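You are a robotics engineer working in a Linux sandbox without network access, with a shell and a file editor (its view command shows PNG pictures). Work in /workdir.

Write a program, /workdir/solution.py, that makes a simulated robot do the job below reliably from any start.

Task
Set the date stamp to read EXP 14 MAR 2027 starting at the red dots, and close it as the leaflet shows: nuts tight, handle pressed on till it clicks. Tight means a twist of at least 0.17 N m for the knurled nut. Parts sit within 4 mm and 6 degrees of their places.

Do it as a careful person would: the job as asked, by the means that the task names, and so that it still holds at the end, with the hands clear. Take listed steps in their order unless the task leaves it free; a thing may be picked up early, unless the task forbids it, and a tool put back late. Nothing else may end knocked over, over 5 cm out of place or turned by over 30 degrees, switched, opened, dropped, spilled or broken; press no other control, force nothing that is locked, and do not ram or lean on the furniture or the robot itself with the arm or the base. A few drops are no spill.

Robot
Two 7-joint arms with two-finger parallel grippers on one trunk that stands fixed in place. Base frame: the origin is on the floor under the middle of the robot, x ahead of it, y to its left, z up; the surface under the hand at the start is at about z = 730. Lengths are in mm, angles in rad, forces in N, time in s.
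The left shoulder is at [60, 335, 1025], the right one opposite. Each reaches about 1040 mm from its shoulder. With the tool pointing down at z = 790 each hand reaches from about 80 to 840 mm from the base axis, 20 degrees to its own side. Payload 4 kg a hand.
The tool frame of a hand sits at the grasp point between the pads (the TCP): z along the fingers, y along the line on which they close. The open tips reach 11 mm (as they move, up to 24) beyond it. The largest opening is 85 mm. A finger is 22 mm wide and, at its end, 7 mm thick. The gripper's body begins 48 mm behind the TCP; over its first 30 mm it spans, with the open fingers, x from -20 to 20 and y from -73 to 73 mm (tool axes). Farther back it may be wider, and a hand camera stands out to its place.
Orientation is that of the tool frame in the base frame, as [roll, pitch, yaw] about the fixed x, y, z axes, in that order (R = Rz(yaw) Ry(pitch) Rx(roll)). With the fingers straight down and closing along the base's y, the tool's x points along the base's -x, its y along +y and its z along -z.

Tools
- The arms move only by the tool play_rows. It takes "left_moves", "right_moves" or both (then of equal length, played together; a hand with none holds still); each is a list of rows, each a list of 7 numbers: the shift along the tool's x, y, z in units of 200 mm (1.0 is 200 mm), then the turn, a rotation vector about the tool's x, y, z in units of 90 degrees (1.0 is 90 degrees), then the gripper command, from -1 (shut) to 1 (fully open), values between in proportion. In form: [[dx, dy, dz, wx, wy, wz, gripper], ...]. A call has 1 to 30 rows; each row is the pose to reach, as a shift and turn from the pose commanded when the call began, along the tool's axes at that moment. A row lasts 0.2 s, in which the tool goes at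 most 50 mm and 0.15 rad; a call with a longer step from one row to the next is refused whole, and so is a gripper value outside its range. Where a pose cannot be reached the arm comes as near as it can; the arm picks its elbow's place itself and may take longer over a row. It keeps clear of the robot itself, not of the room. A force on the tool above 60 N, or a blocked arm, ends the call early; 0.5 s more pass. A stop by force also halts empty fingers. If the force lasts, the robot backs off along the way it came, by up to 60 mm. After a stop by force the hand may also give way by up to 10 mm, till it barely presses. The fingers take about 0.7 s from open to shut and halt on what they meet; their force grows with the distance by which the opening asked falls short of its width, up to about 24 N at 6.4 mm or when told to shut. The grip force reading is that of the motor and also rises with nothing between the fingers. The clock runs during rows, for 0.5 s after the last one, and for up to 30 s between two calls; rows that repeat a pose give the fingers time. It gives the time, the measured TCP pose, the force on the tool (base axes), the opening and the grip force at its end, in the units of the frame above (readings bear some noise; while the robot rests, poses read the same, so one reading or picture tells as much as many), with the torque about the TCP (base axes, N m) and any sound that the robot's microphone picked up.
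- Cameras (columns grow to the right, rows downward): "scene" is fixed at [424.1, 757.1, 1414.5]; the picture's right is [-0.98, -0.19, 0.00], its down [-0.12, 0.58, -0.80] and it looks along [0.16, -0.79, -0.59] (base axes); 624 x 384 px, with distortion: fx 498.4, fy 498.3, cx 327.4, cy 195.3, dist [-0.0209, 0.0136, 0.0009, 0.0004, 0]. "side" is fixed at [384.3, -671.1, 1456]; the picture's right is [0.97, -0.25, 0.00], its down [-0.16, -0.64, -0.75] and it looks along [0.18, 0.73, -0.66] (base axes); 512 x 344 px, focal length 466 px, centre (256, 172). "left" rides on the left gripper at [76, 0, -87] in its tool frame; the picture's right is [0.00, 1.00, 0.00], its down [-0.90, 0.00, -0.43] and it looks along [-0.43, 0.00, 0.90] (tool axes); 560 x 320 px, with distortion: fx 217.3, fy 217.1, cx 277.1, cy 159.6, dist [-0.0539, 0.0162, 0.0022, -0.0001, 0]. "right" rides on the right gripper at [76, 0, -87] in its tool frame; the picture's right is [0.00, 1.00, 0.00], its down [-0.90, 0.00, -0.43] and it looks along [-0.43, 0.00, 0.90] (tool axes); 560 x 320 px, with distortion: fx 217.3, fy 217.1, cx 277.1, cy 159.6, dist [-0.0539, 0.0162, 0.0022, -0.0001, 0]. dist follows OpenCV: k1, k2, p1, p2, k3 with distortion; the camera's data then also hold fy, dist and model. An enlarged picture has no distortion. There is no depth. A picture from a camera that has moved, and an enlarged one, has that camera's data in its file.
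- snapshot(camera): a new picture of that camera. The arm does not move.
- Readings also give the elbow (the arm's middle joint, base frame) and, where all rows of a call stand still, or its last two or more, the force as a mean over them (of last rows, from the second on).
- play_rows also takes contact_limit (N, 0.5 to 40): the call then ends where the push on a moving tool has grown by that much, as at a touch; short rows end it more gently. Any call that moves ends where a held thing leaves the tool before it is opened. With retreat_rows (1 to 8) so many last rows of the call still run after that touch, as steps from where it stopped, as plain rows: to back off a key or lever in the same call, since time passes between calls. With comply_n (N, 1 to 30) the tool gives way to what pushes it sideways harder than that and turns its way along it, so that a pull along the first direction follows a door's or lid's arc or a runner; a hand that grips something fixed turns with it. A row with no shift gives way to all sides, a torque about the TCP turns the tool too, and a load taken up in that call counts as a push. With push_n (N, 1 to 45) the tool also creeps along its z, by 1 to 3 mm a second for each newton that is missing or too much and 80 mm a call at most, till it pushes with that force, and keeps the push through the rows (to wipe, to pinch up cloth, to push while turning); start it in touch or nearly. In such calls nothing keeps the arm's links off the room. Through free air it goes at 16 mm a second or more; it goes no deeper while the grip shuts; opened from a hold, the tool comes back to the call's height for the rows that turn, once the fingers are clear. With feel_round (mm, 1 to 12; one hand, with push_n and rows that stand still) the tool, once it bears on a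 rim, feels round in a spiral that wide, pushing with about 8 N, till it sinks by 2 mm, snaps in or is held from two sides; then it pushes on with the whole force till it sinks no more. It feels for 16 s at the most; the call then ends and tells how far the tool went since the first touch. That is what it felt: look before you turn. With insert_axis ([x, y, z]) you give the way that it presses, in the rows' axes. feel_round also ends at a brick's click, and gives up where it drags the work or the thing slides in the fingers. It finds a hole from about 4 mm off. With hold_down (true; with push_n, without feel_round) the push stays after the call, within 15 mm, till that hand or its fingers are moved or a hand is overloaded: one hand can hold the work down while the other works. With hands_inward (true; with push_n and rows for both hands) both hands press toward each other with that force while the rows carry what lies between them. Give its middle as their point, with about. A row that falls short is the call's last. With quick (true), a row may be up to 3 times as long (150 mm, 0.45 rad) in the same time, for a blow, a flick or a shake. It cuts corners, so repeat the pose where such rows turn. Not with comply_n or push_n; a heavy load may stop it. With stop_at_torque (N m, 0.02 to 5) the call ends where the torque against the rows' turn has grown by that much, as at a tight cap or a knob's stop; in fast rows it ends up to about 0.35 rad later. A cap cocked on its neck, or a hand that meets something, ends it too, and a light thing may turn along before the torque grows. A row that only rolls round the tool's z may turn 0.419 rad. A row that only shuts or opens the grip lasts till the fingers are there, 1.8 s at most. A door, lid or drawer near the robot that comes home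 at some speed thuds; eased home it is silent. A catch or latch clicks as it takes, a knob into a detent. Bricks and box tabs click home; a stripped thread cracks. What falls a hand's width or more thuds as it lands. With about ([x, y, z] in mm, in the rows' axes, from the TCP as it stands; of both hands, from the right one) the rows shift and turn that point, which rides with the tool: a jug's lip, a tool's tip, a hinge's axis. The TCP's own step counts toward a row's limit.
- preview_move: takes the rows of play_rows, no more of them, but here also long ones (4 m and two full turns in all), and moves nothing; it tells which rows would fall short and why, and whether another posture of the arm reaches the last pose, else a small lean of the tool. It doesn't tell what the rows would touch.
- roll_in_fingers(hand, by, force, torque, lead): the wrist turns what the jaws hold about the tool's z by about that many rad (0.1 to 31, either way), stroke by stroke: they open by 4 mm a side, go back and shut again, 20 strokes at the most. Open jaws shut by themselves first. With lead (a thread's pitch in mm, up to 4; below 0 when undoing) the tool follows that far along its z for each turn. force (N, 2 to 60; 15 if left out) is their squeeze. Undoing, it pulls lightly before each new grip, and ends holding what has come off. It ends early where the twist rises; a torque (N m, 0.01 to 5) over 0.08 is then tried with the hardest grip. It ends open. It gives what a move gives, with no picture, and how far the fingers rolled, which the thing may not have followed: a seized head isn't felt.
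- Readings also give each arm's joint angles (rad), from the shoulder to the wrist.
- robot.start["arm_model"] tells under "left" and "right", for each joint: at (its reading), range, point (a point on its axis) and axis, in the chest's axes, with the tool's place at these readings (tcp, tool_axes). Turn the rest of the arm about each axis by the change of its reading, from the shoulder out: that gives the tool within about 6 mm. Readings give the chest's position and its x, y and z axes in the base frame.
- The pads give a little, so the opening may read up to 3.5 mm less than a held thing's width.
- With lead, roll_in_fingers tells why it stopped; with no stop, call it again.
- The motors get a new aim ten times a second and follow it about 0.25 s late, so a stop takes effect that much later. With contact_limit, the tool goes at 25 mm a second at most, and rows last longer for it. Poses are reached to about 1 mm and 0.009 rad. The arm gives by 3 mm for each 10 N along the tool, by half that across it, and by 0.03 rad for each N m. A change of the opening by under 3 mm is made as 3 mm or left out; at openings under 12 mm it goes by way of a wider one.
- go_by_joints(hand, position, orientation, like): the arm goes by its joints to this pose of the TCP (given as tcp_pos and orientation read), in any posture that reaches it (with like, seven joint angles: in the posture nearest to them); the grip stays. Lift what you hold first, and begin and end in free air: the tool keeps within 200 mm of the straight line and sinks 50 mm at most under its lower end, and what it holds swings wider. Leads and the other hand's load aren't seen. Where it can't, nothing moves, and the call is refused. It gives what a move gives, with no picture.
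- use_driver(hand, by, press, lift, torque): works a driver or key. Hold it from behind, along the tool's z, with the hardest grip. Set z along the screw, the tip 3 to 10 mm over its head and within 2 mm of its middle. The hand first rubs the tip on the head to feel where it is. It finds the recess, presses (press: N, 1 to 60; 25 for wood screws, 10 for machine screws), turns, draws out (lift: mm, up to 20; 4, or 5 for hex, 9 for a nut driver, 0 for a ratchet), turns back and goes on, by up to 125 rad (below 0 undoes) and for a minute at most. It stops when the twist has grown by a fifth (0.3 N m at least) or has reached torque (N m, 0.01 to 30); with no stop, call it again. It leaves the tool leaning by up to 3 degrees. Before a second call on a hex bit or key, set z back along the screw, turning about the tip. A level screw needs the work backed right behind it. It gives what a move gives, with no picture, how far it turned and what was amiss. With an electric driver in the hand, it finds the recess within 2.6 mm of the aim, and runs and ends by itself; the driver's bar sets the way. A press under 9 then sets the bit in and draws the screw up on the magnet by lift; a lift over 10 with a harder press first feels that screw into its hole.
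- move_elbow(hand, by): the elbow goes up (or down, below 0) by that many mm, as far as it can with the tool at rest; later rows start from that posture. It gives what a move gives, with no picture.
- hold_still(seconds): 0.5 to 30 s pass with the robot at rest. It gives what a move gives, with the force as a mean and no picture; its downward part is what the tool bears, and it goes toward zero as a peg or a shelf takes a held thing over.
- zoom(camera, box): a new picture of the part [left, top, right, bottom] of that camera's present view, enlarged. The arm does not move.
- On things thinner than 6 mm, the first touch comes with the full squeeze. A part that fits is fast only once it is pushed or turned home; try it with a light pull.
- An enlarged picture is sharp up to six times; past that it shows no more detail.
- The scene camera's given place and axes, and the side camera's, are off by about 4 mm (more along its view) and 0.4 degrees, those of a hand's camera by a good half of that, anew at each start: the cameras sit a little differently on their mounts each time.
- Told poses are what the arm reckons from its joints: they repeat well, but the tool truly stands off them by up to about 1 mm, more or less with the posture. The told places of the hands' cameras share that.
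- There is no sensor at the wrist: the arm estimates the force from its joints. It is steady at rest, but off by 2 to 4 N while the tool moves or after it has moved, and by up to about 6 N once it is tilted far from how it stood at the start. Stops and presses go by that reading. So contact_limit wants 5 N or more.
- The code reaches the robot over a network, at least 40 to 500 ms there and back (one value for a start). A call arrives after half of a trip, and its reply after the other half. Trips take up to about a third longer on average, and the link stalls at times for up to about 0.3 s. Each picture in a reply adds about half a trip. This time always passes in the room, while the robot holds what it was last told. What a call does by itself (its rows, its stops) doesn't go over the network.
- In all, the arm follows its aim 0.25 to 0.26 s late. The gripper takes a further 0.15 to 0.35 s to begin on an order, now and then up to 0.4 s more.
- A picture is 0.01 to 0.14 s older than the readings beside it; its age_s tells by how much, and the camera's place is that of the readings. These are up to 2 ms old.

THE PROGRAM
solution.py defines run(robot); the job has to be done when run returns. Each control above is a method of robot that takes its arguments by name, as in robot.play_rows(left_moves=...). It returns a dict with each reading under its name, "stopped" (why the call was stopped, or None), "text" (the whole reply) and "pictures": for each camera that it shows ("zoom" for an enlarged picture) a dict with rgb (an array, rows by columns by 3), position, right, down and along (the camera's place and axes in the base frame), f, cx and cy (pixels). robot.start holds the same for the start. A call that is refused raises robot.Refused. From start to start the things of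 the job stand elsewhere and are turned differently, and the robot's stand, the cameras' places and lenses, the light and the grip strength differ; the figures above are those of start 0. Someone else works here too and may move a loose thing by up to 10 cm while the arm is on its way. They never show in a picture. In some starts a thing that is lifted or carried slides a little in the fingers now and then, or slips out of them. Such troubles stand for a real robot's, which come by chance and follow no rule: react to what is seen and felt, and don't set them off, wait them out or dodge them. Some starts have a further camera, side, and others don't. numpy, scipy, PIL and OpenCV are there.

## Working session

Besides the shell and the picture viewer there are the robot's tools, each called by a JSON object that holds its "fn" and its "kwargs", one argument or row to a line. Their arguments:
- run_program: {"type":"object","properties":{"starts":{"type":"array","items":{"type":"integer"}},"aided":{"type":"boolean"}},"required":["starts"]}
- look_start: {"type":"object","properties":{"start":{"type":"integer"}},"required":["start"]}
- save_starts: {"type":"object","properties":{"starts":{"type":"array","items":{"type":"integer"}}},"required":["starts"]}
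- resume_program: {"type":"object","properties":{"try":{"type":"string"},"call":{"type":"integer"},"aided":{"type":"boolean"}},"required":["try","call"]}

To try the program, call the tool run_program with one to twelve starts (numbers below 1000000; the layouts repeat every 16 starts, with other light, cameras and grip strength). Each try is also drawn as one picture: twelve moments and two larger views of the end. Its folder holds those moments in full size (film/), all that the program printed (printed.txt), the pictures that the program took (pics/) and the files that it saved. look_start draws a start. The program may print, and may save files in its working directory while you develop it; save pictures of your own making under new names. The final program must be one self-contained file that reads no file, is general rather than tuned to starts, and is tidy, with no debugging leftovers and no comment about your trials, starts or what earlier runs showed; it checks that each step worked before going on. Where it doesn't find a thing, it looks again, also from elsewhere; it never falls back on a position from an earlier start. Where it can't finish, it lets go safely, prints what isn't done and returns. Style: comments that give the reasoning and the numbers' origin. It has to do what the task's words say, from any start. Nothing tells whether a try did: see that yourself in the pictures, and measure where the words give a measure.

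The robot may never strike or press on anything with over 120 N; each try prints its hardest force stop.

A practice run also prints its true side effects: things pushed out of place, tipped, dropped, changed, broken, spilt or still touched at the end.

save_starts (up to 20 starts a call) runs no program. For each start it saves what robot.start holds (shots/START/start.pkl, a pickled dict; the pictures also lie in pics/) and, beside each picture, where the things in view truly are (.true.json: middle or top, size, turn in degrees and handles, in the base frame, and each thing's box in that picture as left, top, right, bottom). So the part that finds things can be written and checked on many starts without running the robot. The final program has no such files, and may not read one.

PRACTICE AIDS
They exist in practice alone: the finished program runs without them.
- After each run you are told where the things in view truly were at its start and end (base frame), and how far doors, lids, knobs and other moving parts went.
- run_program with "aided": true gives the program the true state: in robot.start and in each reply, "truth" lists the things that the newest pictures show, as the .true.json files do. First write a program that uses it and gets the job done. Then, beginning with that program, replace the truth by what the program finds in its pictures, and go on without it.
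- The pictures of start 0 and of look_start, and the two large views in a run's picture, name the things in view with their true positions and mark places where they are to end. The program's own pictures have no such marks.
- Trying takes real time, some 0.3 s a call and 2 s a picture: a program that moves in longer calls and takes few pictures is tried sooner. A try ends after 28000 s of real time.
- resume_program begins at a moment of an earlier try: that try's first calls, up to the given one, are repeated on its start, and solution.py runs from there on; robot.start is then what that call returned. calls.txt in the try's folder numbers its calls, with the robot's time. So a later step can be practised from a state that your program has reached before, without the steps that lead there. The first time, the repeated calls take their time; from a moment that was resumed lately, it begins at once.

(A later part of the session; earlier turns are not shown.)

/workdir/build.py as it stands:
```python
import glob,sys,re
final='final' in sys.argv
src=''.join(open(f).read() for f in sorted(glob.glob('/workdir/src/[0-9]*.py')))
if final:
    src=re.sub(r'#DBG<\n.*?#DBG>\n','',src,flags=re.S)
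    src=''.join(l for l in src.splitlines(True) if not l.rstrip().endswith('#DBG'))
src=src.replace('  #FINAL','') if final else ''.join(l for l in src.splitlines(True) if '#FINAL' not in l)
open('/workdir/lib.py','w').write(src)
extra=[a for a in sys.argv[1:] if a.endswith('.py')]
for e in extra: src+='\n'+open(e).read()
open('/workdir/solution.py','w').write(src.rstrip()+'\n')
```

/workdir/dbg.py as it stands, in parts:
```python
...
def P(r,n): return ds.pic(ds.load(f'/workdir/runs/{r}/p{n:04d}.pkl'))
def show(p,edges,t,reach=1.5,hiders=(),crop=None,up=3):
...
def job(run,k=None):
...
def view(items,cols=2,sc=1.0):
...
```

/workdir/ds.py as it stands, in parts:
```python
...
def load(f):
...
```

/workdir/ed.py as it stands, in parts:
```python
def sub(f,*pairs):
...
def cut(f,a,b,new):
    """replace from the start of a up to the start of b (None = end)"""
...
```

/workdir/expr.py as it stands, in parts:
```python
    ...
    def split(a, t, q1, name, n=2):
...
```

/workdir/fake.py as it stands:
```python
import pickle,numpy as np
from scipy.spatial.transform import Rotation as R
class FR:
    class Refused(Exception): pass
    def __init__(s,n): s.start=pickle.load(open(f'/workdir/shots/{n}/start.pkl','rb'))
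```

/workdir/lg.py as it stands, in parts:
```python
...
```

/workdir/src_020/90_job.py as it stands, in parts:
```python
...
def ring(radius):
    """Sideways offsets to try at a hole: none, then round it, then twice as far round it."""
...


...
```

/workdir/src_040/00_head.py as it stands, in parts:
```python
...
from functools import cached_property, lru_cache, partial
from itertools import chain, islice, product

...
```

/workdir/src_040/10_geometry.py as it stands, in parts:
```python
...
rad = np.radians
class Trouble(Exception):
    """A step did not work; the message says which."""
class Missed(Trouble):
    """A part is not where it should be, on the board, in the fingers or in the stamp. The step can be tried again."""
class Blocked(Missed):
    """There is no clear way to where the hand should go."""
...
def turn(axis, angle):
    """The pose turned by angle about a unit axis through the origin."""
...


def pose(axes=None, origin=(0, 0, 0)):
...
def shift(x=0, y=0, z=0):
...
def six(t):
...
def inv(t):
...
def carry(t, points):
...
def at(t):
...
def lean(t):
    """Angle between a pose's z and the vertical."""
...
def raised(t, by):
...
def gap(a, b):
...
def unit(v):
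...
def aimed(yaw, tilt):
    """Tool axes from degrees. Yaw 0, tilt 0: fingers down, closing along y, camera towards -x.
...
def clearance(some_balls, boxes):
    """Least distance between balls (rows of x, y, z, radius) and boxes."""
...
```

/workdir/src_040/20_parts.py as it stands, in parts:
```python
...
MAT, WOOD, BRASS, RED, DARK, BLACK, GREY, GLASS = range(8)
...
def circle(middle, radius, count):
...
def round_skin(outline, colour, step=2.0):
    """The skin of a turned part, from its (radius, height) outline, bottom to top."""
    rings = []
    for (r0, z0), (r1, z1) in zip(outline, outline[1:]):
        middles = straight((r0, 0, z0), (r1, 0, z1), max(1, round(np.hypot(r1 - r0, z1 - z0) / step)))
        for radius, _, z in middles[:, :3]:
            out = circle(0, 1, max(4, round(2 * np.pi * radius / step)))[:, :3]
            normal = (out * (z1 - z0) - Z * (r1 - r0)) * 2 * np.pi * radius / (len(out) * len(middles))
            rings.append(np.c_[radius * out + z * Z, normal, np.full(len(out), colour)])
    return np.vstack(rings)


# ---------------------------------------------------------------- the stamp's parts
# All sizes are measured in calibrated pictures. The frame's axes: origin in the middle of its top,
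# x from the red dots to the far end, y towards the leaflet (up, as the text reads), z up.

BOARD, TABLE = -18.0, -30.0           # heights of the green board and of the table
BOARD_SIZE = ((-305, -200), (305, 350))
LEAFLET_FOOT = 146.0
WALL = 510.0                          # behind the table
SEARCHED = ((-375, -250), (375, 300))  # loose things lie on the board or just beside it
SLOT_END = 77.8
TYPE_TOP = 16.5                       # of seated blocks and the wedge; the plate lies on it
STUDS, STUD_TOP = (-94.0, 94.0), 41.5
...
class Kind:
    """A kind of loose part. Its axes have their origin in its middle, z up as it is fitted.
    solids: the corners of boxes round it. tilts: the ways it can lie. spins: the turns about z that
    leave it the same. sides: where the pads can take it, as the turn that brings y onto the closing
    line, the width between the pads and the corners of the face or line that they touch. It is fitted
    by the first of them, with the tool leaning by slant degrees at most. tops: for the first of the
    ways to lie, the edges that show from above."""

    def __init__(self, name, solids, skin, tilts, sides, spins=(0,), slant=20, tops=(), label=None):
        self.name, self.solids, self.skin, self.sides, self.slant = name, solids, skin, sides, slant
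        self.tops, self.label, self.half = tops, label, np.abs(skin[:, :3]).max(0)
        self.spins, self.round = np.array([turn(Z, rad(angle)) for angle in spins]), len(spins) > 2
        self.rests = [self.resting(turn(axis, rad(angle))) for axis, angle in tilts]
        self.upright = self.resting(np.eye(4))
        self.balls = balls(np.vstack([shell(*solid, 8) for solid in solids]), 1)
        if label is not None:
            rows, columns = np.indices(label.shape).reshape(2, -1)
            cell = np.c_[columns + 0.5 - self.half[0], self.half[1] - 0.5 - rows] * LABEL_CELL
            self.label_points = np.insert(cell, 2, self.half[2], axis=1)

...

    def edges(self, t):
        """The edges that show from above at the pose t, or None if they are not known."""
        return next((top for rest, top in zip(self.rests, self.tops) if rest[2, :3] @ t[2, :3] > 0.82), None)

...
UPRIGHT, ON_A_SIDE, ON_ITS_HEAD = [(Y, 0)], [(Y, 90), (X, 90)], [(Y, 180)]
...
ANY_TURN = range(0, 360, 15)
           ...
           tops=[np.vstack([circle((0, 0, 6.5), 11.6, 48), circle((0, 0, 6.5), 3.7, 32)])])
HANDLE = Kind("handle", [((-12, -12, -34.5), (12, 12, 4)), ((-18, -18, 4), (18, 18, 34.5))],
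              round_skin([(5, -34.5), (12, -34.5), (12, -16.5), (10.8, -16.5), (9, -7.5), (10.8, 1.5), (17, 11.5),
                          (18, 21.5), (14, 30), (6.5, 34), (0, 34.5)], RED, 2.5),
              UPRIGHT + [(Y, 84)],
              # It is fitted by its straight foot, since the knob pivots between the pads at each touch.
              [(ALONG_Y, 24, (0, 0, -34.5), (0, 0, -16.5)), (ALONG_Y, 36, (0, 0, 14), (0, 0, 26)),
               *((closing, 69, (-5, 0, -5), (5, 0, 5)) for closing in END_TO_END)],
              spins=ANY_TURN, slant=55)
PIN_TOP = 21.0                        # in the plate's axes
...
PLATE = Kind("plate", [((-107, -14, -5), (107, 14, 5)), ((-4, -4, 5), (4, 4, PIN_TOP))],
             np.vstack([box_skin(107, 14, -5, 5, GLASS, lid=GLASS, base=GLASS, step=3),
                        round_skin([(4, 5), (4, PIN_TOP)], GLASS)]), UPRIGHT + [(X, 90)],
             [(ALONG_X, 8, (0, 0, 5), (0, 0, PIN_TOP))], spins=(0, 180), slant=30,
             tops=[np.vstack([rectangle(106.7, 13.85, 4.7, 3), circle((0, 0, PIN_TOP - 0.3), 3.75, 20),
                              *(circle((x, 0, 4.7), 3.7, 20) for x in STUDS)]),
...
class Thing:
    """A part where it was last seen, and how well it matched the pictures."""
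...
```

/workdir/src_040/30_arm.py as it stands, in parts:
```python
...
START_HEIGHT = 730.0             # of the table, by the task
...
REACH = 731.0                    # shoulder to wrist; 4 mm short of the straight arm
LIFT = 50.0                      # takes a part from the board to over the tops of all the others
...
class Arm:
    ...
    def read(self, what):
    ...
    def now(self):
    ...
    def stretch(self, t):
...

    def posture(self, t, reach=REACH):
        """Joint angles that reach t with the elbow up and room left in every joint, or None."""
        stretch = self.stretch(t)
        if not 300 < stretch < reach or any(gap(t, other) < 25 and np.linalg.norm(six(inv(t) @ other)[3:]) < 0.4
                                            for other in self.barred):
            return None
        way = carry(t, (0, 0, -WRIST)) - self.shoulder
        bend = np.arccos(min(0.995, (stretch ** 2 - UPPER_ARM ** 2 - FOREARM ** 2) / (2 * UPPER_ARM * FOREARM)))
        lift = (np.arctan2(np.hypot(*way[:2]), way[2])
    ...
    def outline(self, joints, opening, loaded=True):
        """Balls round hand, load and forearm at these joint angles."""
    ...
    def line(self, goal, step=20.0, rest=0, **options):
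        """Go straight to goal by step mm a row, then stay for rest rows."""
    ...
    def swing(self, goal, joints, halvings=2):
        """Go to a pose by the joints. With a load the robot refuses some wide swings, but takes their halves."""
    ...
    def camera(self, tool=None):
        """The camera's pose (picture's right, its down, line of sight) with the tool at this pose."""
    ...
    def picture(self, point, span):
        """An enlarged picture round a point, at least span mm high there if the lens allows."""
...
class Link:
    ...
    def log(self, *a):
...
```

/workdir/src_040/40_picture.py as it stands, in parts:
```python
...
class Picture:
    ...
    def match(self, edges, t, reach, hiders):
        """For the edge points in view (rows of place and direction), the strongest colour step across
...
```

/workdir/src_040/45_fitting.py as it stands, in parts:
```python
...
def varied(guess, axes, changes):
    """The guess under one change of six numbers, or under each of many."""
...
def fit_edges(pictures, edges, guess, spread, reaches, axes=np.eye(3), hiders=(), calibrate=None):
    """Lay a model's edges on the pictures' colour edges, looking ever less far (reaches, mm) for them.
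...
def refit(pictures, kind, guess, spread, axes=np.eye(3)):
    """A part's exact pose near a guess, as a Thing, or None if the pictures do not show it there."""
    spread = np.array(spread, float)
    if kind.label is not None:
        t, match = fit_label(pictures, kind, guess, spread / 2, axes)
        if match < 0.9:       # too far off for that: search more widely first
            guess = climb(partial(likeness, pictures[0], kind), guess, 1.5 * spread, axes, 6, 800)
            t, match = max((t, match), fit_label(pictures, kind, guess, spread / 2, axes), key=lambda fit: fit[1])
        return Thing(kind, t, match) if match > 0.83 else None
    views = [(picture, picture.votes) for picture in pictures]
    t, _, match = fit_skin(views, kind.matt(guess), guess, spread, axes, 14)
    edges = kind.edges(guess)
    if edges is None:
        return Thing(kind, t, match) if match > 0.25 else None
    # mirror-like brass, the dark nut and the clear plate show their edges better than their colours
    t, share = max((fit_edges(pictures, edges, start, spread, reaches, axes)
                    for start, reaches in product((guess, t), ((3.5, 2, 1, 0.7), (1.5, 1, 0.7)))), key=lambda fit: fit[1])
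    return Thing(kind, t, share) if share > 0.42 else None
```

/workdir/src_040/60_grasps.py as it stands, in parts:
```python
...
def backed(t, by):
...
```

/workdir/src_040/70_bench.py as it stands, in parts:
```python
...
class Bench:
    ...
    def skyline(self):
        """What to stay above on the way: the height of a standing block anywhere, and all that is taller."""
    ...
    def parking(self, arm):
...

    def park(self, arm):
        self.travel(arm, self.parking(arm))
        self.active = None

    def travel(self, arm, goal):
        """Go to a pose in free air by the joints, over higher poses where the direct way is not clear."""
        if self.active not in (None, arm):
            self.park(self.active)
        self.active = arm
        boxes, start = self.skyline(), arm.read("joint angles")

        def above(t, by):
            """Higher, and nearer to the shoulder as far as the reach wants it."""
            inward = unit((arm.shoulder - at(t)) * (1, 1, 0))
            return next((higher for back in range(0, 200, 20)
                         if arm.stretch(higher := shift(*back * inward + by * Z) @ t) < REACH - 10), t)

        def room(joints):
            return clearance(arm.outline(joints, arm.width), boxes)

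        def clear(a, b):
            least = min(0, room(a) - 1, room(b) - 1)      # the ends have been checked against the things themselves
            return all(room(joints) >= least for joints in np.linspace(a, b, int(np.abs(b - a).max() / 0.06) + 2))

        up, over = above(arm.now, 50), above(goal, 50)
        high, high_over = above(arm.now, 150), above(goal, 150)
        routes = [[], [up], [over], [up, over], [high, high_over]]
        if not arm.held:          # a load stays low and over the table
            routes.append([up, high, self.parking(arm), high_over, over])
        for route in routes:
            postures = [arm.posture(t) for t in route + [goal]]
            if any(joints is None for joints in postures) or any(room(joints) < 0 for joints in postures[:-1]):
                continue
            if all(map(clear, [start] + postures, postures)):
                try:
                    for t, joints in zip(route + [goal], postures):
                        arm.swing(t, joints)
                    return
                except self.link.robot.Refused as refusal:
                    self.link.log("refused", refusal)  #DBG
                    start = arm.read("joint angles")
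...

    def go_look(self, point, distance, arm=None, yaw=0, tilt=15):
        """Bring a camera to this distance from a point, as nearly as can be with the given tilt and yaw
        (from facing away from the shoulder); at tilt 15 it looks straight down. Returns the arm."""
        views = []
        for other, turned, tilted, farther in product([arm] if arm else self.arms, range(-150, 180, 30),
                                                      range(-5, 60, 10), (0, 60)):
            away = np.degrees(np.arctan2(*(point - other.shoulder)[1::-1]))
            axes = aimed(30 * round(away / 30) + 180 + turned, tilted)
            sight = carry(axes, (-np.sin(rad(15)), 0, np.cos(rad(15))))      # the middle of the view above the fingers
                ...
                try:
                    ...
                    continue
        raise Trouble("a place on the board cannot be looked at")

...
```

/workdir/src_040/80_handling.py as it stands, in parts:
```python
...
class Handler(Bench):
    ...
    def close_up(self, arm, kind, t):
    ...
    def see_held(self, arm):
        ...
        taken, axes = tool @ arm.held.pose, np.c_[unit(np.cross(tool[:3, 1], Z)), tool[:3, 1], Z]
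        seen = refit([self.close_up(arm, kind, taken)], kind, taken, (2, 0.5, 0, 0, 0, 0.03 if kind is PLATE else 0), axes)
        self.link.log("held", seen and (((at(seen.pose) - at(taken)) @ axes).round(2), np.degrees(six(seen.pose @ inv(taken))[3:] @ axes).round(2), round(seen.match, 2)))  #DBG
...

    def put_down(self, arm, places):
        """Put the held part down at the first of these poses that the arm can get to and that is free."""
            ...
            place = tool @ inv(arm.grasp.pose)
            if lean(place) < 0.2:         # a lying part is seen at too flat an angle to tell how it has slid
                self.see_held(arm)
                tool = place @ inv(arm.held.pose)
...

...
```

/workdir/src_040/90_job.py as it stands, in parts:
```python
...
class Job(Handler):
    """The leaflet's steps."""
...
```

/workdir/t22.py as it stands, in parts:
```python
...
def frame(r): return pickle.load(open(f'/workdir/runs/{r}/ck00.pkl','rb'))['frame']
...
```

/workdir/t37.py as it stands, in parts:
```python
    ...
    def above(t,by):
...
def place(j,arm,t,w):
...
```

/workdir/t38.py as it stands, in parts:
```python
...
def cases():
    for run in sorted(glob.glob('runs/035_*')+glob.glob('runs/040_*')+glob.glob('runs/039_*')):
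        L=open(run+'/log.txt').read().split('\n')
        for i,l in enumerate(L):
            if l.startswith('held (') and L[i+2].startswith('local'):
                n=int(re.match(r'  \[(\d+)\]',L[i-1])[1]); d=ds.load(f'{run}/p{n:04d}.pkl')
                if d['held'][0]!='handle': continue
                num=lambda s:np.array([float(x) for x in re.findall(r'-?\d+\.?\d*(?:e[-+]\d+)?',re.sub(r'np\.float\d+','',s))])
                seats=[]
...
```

View /workdir/v/a.png

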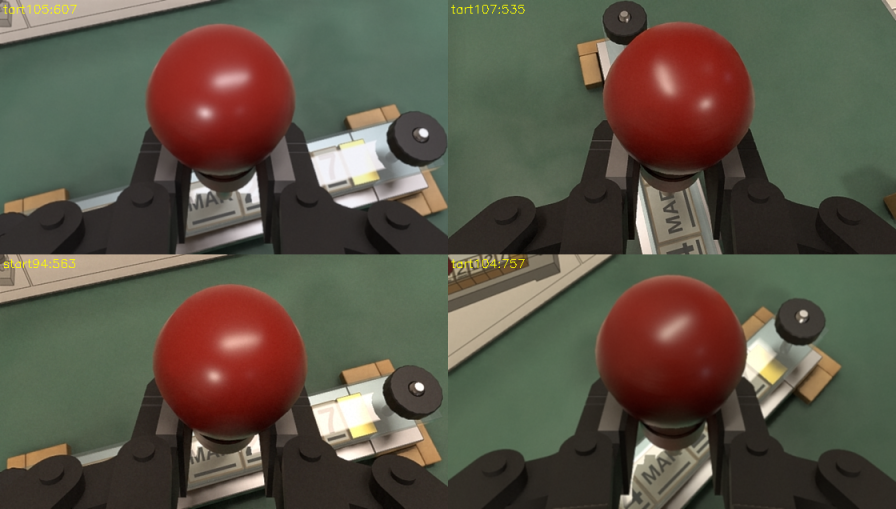

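```bash
cd /workdir && cat > e18.py <<'E'
from ed import *
sub('20','''    return np.vstack(rings)

''','''    return np.vstack(rings)


def silhouette(outline, eye):
    """The edges at which a turned part ends, seen from an eye above it: those points of its rings
    whose line of sight passes through no other ring."""
    rings = np.vstack([np.linspace(a, b, 1 + int((b[1] - a[1]) / 1.5), endpoint=False)
                       for a, b in zip(outline, outline[1:])])
    edges = np.vstack([circle(z * Z, radius, int(5 * radius)) for radius, z in rings])
    rays = edges[:, :3] - eye
    crossings = eye[:2] + rays[:, None, :2] * ((rings[:, 1] - eye[2]) / rays[:, 2:])[..., None]
    return edges[(np.linalg.norm(crossings, axis=2) > rings[:, 0] - 0.05).all(1)]

''','''    ways to lie, the edges that show from above."""

    def __init__(self, name, solids, skin, tilts, sides, spins=(0,), slant=20, tops=(), label=None):
        self.name, self.solids, self.skin, self.sides, self.slant = name, solids, skin, sides, slant
        self.tops, self.label, self.half = tops, label, np.abs(skin[:, :3]).max(0)
''','''    ways to lie, the edges that show from above. outline: that of a turned part without sharp edges."""

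    def __init__(self, name, solids, skin, tilts, sides, spins=(0,), slant=20, tops=(), outline=(), label=None):
        self.name, self.solids, self.skin, self.sides, self.slant = name, solids, skin, sides, slant
        self.tops, self.outline, self.label, self.half = tops, outline, label, np.abs(skin[:, :3]).max(0)
''','''    def edges(self, t):
        """The edges that show from above at the pose t, or None if they are not known."""
''','''    def edges(self, t, eyes):
        """The edges that show at the pose t from these places above, or None if they are not known."""
        if self.outline and len(eyes) == 1 and lean(t) < 0.2:
            return silhouette(self.outline, carry(inv(t), eyes[0]))
''','''HANDLE = Kind("handle", [((-12, -12, -34.5), (12, 12, 4)), ((-18, -18, 4), (18, 18, 34.5))],
              round_skin([(5, -34.5), (12, -34.5), (12, -16.5), (10.8, -16.5), (9, -7.5), (10.8, 1.5), (17, 11.5),
                          (18, 21.5), (14, 30), (6.5, 34), (0, 34.5)], RED, 2.5),
              UPRIGHT + [(Y, 84)],
''','''HANDLE_OUTLINE = [(5, -34.5), (12, -34.5), (12, -16.5), (10.8, -16.5), (9, -7.5), (10.8, 1.5), (16.6, 11.5),
                  (17.6, 21.5), (13.6, 30), (6.5, 34), (0, 34.5)]
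HANDLE = Kind("handle", [((-12, -12, -34.5), (12, 12, 4)), ((-18, -18, 4), (18, 18, 34.5))],
              round_skin(HANDLE_OUTLINE, RED, 2.5), UPRIGHT + [(Y, 84)],
''','spins=ANY_TURN, slant=55)','spins=ANY_TURN, slant=55, outline=HANDLE_OUTLINE)')
sub('45','kind.edges(guess)','kind.edges(guess, [at(picture.camera) for picture in pictures])',
'''    # mirror-like brass, the dark nut and the clear plate show their edges better than their colours
''','''    # edges are more exact than colours, which suffer from shade and mirroring
''','''    return Thing(kind, t, share) if share > 0.42 else None''','''    # the handle's knob is round from every side, so that alone fits half of its edges
    return Thing(kind, t, share) if share > (0.6 if kind is HANDLE else 0.42) else None''')
cut('80','''        seen = refit([self.close_up(arm, kind, taken)], kind, taken, (2, 0.5''','''    def put_down''','''        # the plate can swivel about its pin, and the top-heavy handle can keel over about the closing line
        spread = {PLATE: (2, 0.5, 0, 0, 0, 0.03), HANDLE: (2, 0.5, 1.5, 0, 0.06, 0)}.get(kind, (2, 0.5, 0, 0, 0, 0))
        seen = refit([self.close_up(arm, kind, taken)], kind, taken, spread, axes)
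        self.link.log("held", seen and (((at(seen.pose) - at(taken)) @ axes).round(2), np.degrees(six(seen.pose @ inv(taken))[3:] @ axes).round(2), round(seen.match, 2)))  #DBG
        if seen is None or lean(seen.pose @ inv(taken)) > 0.12:      # the hand has no room to make up for more
            return False
        arm.held.pose = inv(tool) @ seen.pose
        return gap(seen.pose, taken) < 4

''')
E
python3 e18.py && python3 build.py && cat > t40.py <<'E'
from t38 import *
import sys
R=[]
for r,n,d,h,seats in cases():
    p=ds.pic(d); tool=p.tool; taken=tool@d['held'][1]; axes=np.c_[unit(np.cross(tool[:3,1],Z)),tool[:3,1],Z]
    j,_=job(r,13)
    s=refit([p],HANDLE,taken,(2,0.5,1.5,0,0.06,0),axes)
    if s is None: print(r,n,None); continue
    t=s.pose; foot=(carry(t,(0,0,-34.5))-carry(taken,(0,0,-34.5)))@axes
    q=seats[-1]; true=h[:2]-((j.frame[:3,:3]@np.r_[q[:2]+q[3:5],0])@axes)[:2]
    R.append([*(foot[:2]-true),foot[2],np.degrees(six(t@inv(taken))[3:]@axes)[1],s.match])
R=np.array(R); print('foot holds: mean',R.mean(0),'sd',R.std(0),'min share',R[:,4].min(),len(R))
# standing handle and knob holds
for run in sorted(glob.glob('runs/035_*')+glob.glob('runs/040_*')):
    L=open(run+'/log.txt').read().split('\n'); out=[]; cur=None
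    num=lambda s:np.array([float(x) for x in re.findall(r'-?\d+\.?\d*(?:e[-+]\d+)?',re.sub(r'np\.float\d+','',s))])
    for i,l in enumerate(L):
        if l.startswith('pick'): cur=num(l)[:3] if l.startswith('pick handle') else None
        if cur is None or not l.startswith(('seen (','held (')): continue
        n=int(re.match(r'  \[(\d+)\]',L[i-1])[1]); d=ds.load(f'{run}/p{n:04d}.pkl'); p=ds.pic(d)
        if l.startswith('seen') and cur[2]>770:
            g=shift(*cur); s=refit([p],HANDLE,g,(2,2,0,0,0,1/34.5)); cur=cur+num(l)[:3]
            out.append('S'+('None' if s is None else f'{(at(s.pose)-at(g))[:2].round(1)}{s.match:.2f}'))
            if s: last=at(s.pose)
        elif l.startswith('held') and not L[i+2].startswith('local'):
            tool=p.tool; taken=tool@d['held'][1]; axes=np.c_[unit(np.cross(tool[:3,1],Z)),tool[:3,1],Z]
            s=refit([p],HANDLE,taken,(2,0.5,1.5,0,0.06,0),axes)
            out.append('K'+('None' if s is None else f'{((at(s.pose)-at(taken))@axes).round(1)}p{np.degrees(six(s.pose@inv(taken))[3:]@axes)[1]:.0f} {s.match:.2f}'))
    print(run[-3:],re.sub(r' +',' ',' '.join(out)))
E
python3 t40.py
```

```text
040_start110 832 None
040_start110 889 None
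foot holds: mean [ 0.45 -0.08 -0.33 -0.16  0.82] sd [0.61 0.78 0.34 0.72 0.05] min share 0.7142857142857143 21
100 KNone S[ 0.4 -0.5]0.85 S[-0.8 -2. ]0.83
101 KNone S[-0.1 -0.3]0.89 S[-0.8 1.7]0.86
102 KNone S[-0.6 0.9]0.85 S[-0.7 2.3]0.87
103 KNone S[-0.9 1.6]0.78 S[-0.3 2.2]0.79
t92 KNone S[0.3 0.1]0.99 S[-0.8 1.5]0.83
t93 KNone S[0.9 0.3]0.92 S[-1.9 -0.8]0.80
t94 
t95 KNone S[ 0.1 -0.3]0.84 S[-1.8 0.2]0.83
t96 KNone S[-0.1 -0.4]0.94 S[-0.5 2.5]0.88
t97 KNone S[0.2 0.8]0.91 S[-0.5 2. ]0.83
t98 
t99 KNone S[ 0.2 -0.4]0.89 S[-2. -2.]0.82
104 KNone S[0.3 1. ]0.85 S[-1.7 -0.5]0.77
105 KNone S[-0.4 0.2]0.94 S[-0.3 2.2]0.78 KNone S[-0.7 0.6]0.87 S[-0.9 1.5]0.81
106 KNone S[ 0.8 -0.1]0.96 S[-0.1 2. ]0.87 KNone S[-0.4 -0.1]0.84 S[-2. -0.1]0.75
107 KNone S[ 0.6 -0.1]0.93 S[-1. -1.6]0.83
108 
109 KNone S[-0.8 -0.4]0.87 S[-3.5 0.5]0.78
110 KNone S[0.5 1.3]0.94 S[-0.6 2.5]0.82 KNone S[0.3 0.7]0.84 S[-2.3 0.4]0.81
111 KNone S[-1.9 -0.6]0.78 S[-2.3 -0.5]0.77
112 KNone S[-0. -0.5]0.92 S[-2.2 0.2]0.83
113 KNone S[ 1. -0.4]0.90 S[-0.7 1.7]0.82
114 KNone S[-0.3 0.2]0.82 S[-1.5 1.6]0.73
115 KNone S[ 1. -0.3]0.76 S[-3.4 -2.2]0.69
```

```bash
cd /workdir && cat > t41.py <<'E'
from t38 import *
ims=[]
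for run in sorted(glob.glob('runs/040_*')):
    L=open(run+'/log.txt').read().split('\n')
    for i,l in enumerate(L):
        if l.startswith('held (') and not L[i+2].startswith('local'):
            n=int(re.match(r'  \[(\d+)\]',L[i-1])[1]); d=ds.load(f'{run}/p{n:04d}.pkl')
            if d['held'][0]!='handle': continue
            p=ds.pic(d); tool=p.tool; taken=tool@d['held'][1]; axes=np.c_[unit(np.cross(tool[:3,1],Z)),tool[:3,1],Z]
            e=silhouette(HANDLE_OUTLINE,carry(inv(taken),at(p.camera)))
            fs=[fit_edges([p],e,varied(taken,axes,(dx,0,0,0,pv,0)),(2,0.5,1.5,0,0.06,0),(3.5,2,1,0.7),axes) for dx in (0,3,6) for pv in (-.15,0,.15)]
            t,sh=max(fs,key=lambda f:f[1])
            print(run[-3:],n,((at(t)-at(taken))@axes).round(1),np.degrees(six(t@inv(taken))[3:]@axes)[1].round(1),round(sh,2),len(p.match(e,t,1.5,())[0]),len(e))
            im=show(p,e,taken,0.3,up=1); ims.append(im)
view(ims[:6],3,0.7)
E
python3 t41.py
```

```text
104 734 [-0.7  0.3  0.1] -7.3 0.37 1178 1454
105 547 [-1.1 -0.7 -0.4] -2.1 0.28 1162 1434
105 587 [-0.2  0.1 -0.1] -7.7 0.33 1181 1466
106 549 [-1.9 -0.8  0.4] -14.0 0.35 1082 1437
106 589 [-2.4  0.1  1.8] -18.2 0.28 1072 1435
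107 518 [-1.  -0.5  0.4] -16.2 0.3 1154 1478
109 588 [-1.8 -0.7  1.2] -16.8 0.31 1106 1432
110 811 [-7.5  0.6  2.5] -14.9 0.28 1021 1486
110 872 [-1.4  0.7 -0.9] -11.5 0.33 1142 1460
111 491 [-4.7 -0.6  2.7] -19.3 0.25 1032 1451
112 611 [-0.3  0.5  1.2] -13.3 0.31 1167 1458
113 472 [-1.  -1.   1.2] -10.4 0.38 1165 1448
114 561 [-5.7  0.3  1.9] -19.9 0.26 1087 1492
115 473 [-2.   0.2  0.7] -2.7 0.28 1139 1459
```

View /workdir/v/a.png

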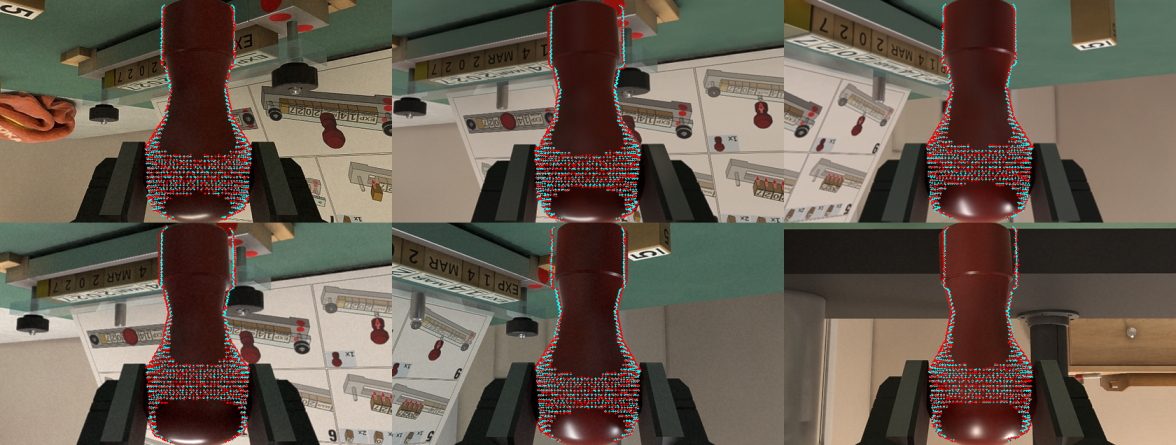

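```bash
cd /workdir && cat > e19.py <<'E'
from ed import *
sub('20','''        if self.outline and len(eyes) == 1 and lean(t) < 0.2:
            return silhouette(self.outline, carry(inv(t), eyes[0]))
''','''        eye = carry(inv(t), eyes[0])
        if self.outline and len(eyes) == 1 and unit(eye)[2] > 0.6:
            return silhouette(self.outline, eye)
''')
sub('80','''            if lean(place) < 0.2:         # a lying part is seen at too flat an angle to tell how it has slid
''','''            # only a view down on an upright part tells how it has slid
            if lean(place) < 0.2 and unit(at(arm.camera()) - at(raised(place, LIFT)))[2] > 0.6:
''')
sub('00','from itertools import chain, islice, product','from itertools import chain, combinations, islice, product')
cut('70','    def park(self, arm):','    def go_look(','''    def park(self, arm):
        if not self.go(arm, self.parking(arm)):
            raise Blocked(f"the {arm.name} arm found no clear way to its parking place")
        self.active = None

    def travel(self, arm, goal):
        """Set this arm to work and bring it to a pose in free air."""
        if self.active not in (None, arm):
            self.park(self.active)
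        self.active = arm
        if not self.go(arm, goal):
            arm.barred.append(goal)
            raise Blocked(f"the {arm.name} arm found no clear way")

    def go(self, arm, goal):
        """Go to a pose by the joints; returns whether there was a way. A swing dips as the wrist turns,
        so a low hand that finds none first rises in a straight line."""
        for rise in (False, True):
            if rise and arm.now[2, 3] < START_HEIGHT + 200:
                arm.line(arm.above(arm.now, 50))
            for route in self.routes(arm, goal):
                try:
                    for t, joints in route:
                        arm.swing(t, joints)
                    return True
                except self.link.robot.Refused as refusal:  #DBG
                    self.link.log("refused", refusal)  #DBG
                    continue  #DBG
                except self.link.robot.Refused:
                    continue
        return False

    def routes(self, arm, goal):
        """The clear ways from where the arm is to a pose, as poses with their joint angles. First comes the direct one,
        then those over ever more and higher poses. A load stays over the table, so away from the parking place."""
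        boxes = self.skyline()
        poses = [arm.above(arm.now, 50), arm.above(arm.now, 150), self.parking(arm),
                 arm.above(goal, 150), arm.above(goal, 50), goal]
        costs = (1, 2.2, 6, 2.2, 1)
        postures = [arm.posture(t) for t in poses]

        @lru_cache(maxsize=None)
        def room(joints):
            return clearance(arm.outline(np.array(joints), arm.width), boxes)

        def clear(a, b):
            # the ends have been checked against the things themselves, and may lie lower
            least = min(0, room(tuple(a)) - 1, room(tuple(b)) - 1)
            return all(room(tuple(joints)) >= least for joints in np.linspace(a, b, int(np.abs(b - a).max() / 0.06) + 2))

        stops = [k for k in range(5) if postures[k] is not None and room(tuple(postures[k])) >= 0 and not (k == 2 and arm.held)]
        choices = [choice for count in range(6) for choice in combinations(stops, count) if postures[5] is not None]
        for choice in sorted(choices, key=lambda choice: sum(costs[k] for k in choice)):
            way = [arm.read("joint angles")] + [postures[k] for k in (*choice, 5)]
            if all(map(clear, way, way[1:])):
                yield [(poses[k], postures[k]) for k in (*choice, 5)]

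''')
sub('70','''        raise Trouble("a place on the board cannot be looked at")''','''        raise Missed("a place on the board cannot be looked at")''')
sub('30','''    def posture(self, t, reach=REACH):''','''    def above(self, t, by):
        """The pose t raised, and brought nearer to the shoulder as far as the reach wants it."""
        inward = unit((self.shoulder - at(t)) * (1, 1, 0))
        return next((higher for back in range(0, 200, 20)
                     if self.stretch(higher := shift(*back * inward + by * Z) @ t) < REACH - 10), t)

    def posture(self, t, reach=REACH):''')
E
python3 e19.py && python3 build.py && cat > t42.py <<'E'
from t37 import *
import time
def rs(j,arm,goal,q):
    j.link.last[arm.name+'_joint angles']=q; t0=time.time(); r=next(j.routes(arm,goal),None); print(r and [at(t).round() for t,_ in r],round(time.time()-t0,2))
j=Job(fake.FR(108%16)); arm=j.arms[0]; j.frame=shift(624.14,-3.61,761.17)@turn(Z,rad(.19))
place(j,arm,P('040_start108',22).tool,85.3); rs(j,arm,j.parking(arm),arm.posture(arm.now))
j,_=job('040_start110'); arm=j.arms[0]; t=P('040_start110',890).tool; t[:3,3]=(669.4,81.7,864.9); place(j,arm,t,44.5)
j.things=[x for x in j.things if x.kind is not HANDLE]; j.fitted.append(Thing(HANDLE,j.frame@shift(z=61)))
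pt=carry(j.frame,(0,0,95.5)); away=np.degrees(np.arctan2(*(pt-arm.shoulder)[1::-1])); goal=raised(backed(shift(*pt)@aimed(away+180,0),24.5),25)
rs(j,arm,goal,arm.posture(arm.now)); place(j,arm,raised(t,50),44.5); rs(j,arm,goal,arm.posture(arm.now))
E
python3 t42.py; grep -c refused runs/040_*/log.txt runs/035_*/log.txt | grep -v ":0"; for r in 040_start112 035_start96; do python3 lg.py $r -v | grep -B4 -A6 "no clear way" | cut -c1-170; done
```

```text
[array([529.,  -3., 969.]), array([ 370.,  400., 1170.])] 0.05
[array([ 669.,   82., 1015.]), array([696.,  75., 907.])] 0.07
[array([696.,  75., 907.])] 0.07
616: stock handle[593,144,777]/0:0.78
616: pick handle left [592.7 144.4 777.4] [586.7 154.7 768.8] [-60. 55.] 52.0 [12. 0. -8.6] 0.89
[617] 1603.8 play_rows left p[370.0,400.2,1170.2] F[-0.9,0.4,0.0] T[0.07,0.15,0.03] w52.1 g0.0
[618] 1607.5 go_by_joints right p[369.6,-399.8,1170.6] F[-0.8,1.5,0.9] T[-0.03,-0.17,0.12] w52.4 g0.0
618: MISSED the left arm found no clear way
[619] 1611.9 go_by_joints left p[549.0,169.7,940.0] F[-0.1,0.9,-0.4] T[-0.13,-0.01,-0.05] w52.1 g0.1
[620] picture left f469.6
620: stock 5[565,60,759]/0:0.99 handle[592,144,777]/0:0.82
620: pick handle left [592.4 143.5 777.4] [580.6 141.8 768.8] [8. 55.] 52.0 [12. 0. -8.6] 0.89
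[621] 1614.8 go_by_joints left p[548.8,169.2,1090.7] F[0.1,0.7,-0.8] T[-0.07,0.04,0.06] w52.1 g0.2
[622] 1623.0 go_by_joints left p[563.9,139.8,959.8] F[0.9,2.1,0.5] T[-0.22,0.19,-0.51] w52.1 g0.0
732: stock handle[591,146,777]/0:0.79
732: pick handle left [591.1 146.2 777.3] [579.3 143.9 768.8] [11. 55.] 52.0 [12. 0. -8.6] 0.89
[733] 1877.4 play_rows left p[369.9,400.0,1170.0] F[0.0,1.1,0.3] T[-0.07,-0.03,-0.06] w52.0 g0.1
[734] 1881.1 go_by_joints right p[369.8,-399.8,1170.1] F[-1.2,-1.3,1.2] T[0.29,0.09,0.02] w52.4 g0.2
734: MISSED the left arm found no clear way
[735] 1885.4 go_by_joints left p[547.1,171.7,940.6] F[-2.2,1.5,0.1] T[-0.12,-0.26,-0.08] w52.0 g0.0
[736] picture left f469.6
736: stock 5[566,60,759]/0:0.99 handle[591,147,777]/0:0.83
736: pick handle left [591.1 146.9 777.3] [587. 158.2 768.8] [-70. 55.] 52.0 [12. 0. -8.6] 0.89
[737] 1893.6 go_by_joints left p[581.2,173.0,860.6] F[-1.4,0.6,-0.7] T[-0.14,-0.09,0.13] w52.0 g0.0
[738] 1894.8 go_by_joints left p[582.3,173.4,810.0] F[-1.5,1.2,-1.8] T[-0.28,-0.09,0.19] w52.0 g0.1
```

```bash
cd /workdir && ls && wc -l src/* solution.py && python3 build.py && python3 -c "import ast;ast.parse(open('solution.py').read())" && cat resume.txt
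```

```text
__pycache__
all22.sh
base0.py
build.py
cal4.pkl
cal7.pkl
dbg.py
ds.py
e1.py
e10.py
e11.py
e12.py
e13.py
e14.py
e15.py
e16.py
e17.py
e18.py
e19.py
e2.py
e3.py
e4.py
e5.py
e6.py
e7.py
e8.py
e9.py
e_tmp.py
ed.py
exp1.py
exp2.py
exp3.py
expc.py
expd.py
exph.py
exph2.py
exph3.py
expn.py
expn2.py
expr.py
expw.py
fake.py
g1.py
g2.py
g3.py
geo.py
labels.pkl
lg.py
lib.py
log.txt
mksheet.py
mont.py
old_grasps.py
pairs.pkl
pics
resume.txt
runs
shots
solution.py
src
src_020
src_025
src_033
src_035
src_040
start0
t1.py
t10.py
t11.py
t12.py
t13.py
t14.py
t15.py
t16.py
t17.py
t18.py
t19.py
t2.py
t20.py
t21.py
t22.py
t23.py
t24.py
t25.py
t26.py
t27.py
t28.py
t29.py
t3.py
t30.py
t31.py
t32.py
t33.py
t34.py
t35.py
t36.py
t37.py
t38.py
t39.py
t4.py
t40.py
t41.py
t42.py
t5.py
t6.py
t7.py
t8.py
t9.py
v
    10 src/00_head.py
   132 src/10_geometry.py
    64 src/15_labels.py
   222 src/20_parts.py
   262 src/30_arm.py
   141 src/40_picture.py
   119 src/45_fitting.py
   212 src/50_finding.py
    94 src/60_grasps.py
   197 src/70_bench.py
   358 src/80_handling.py
   293 src/90_job.py
  2103 solution.py
  4207 total
035_start94 035_start98
```

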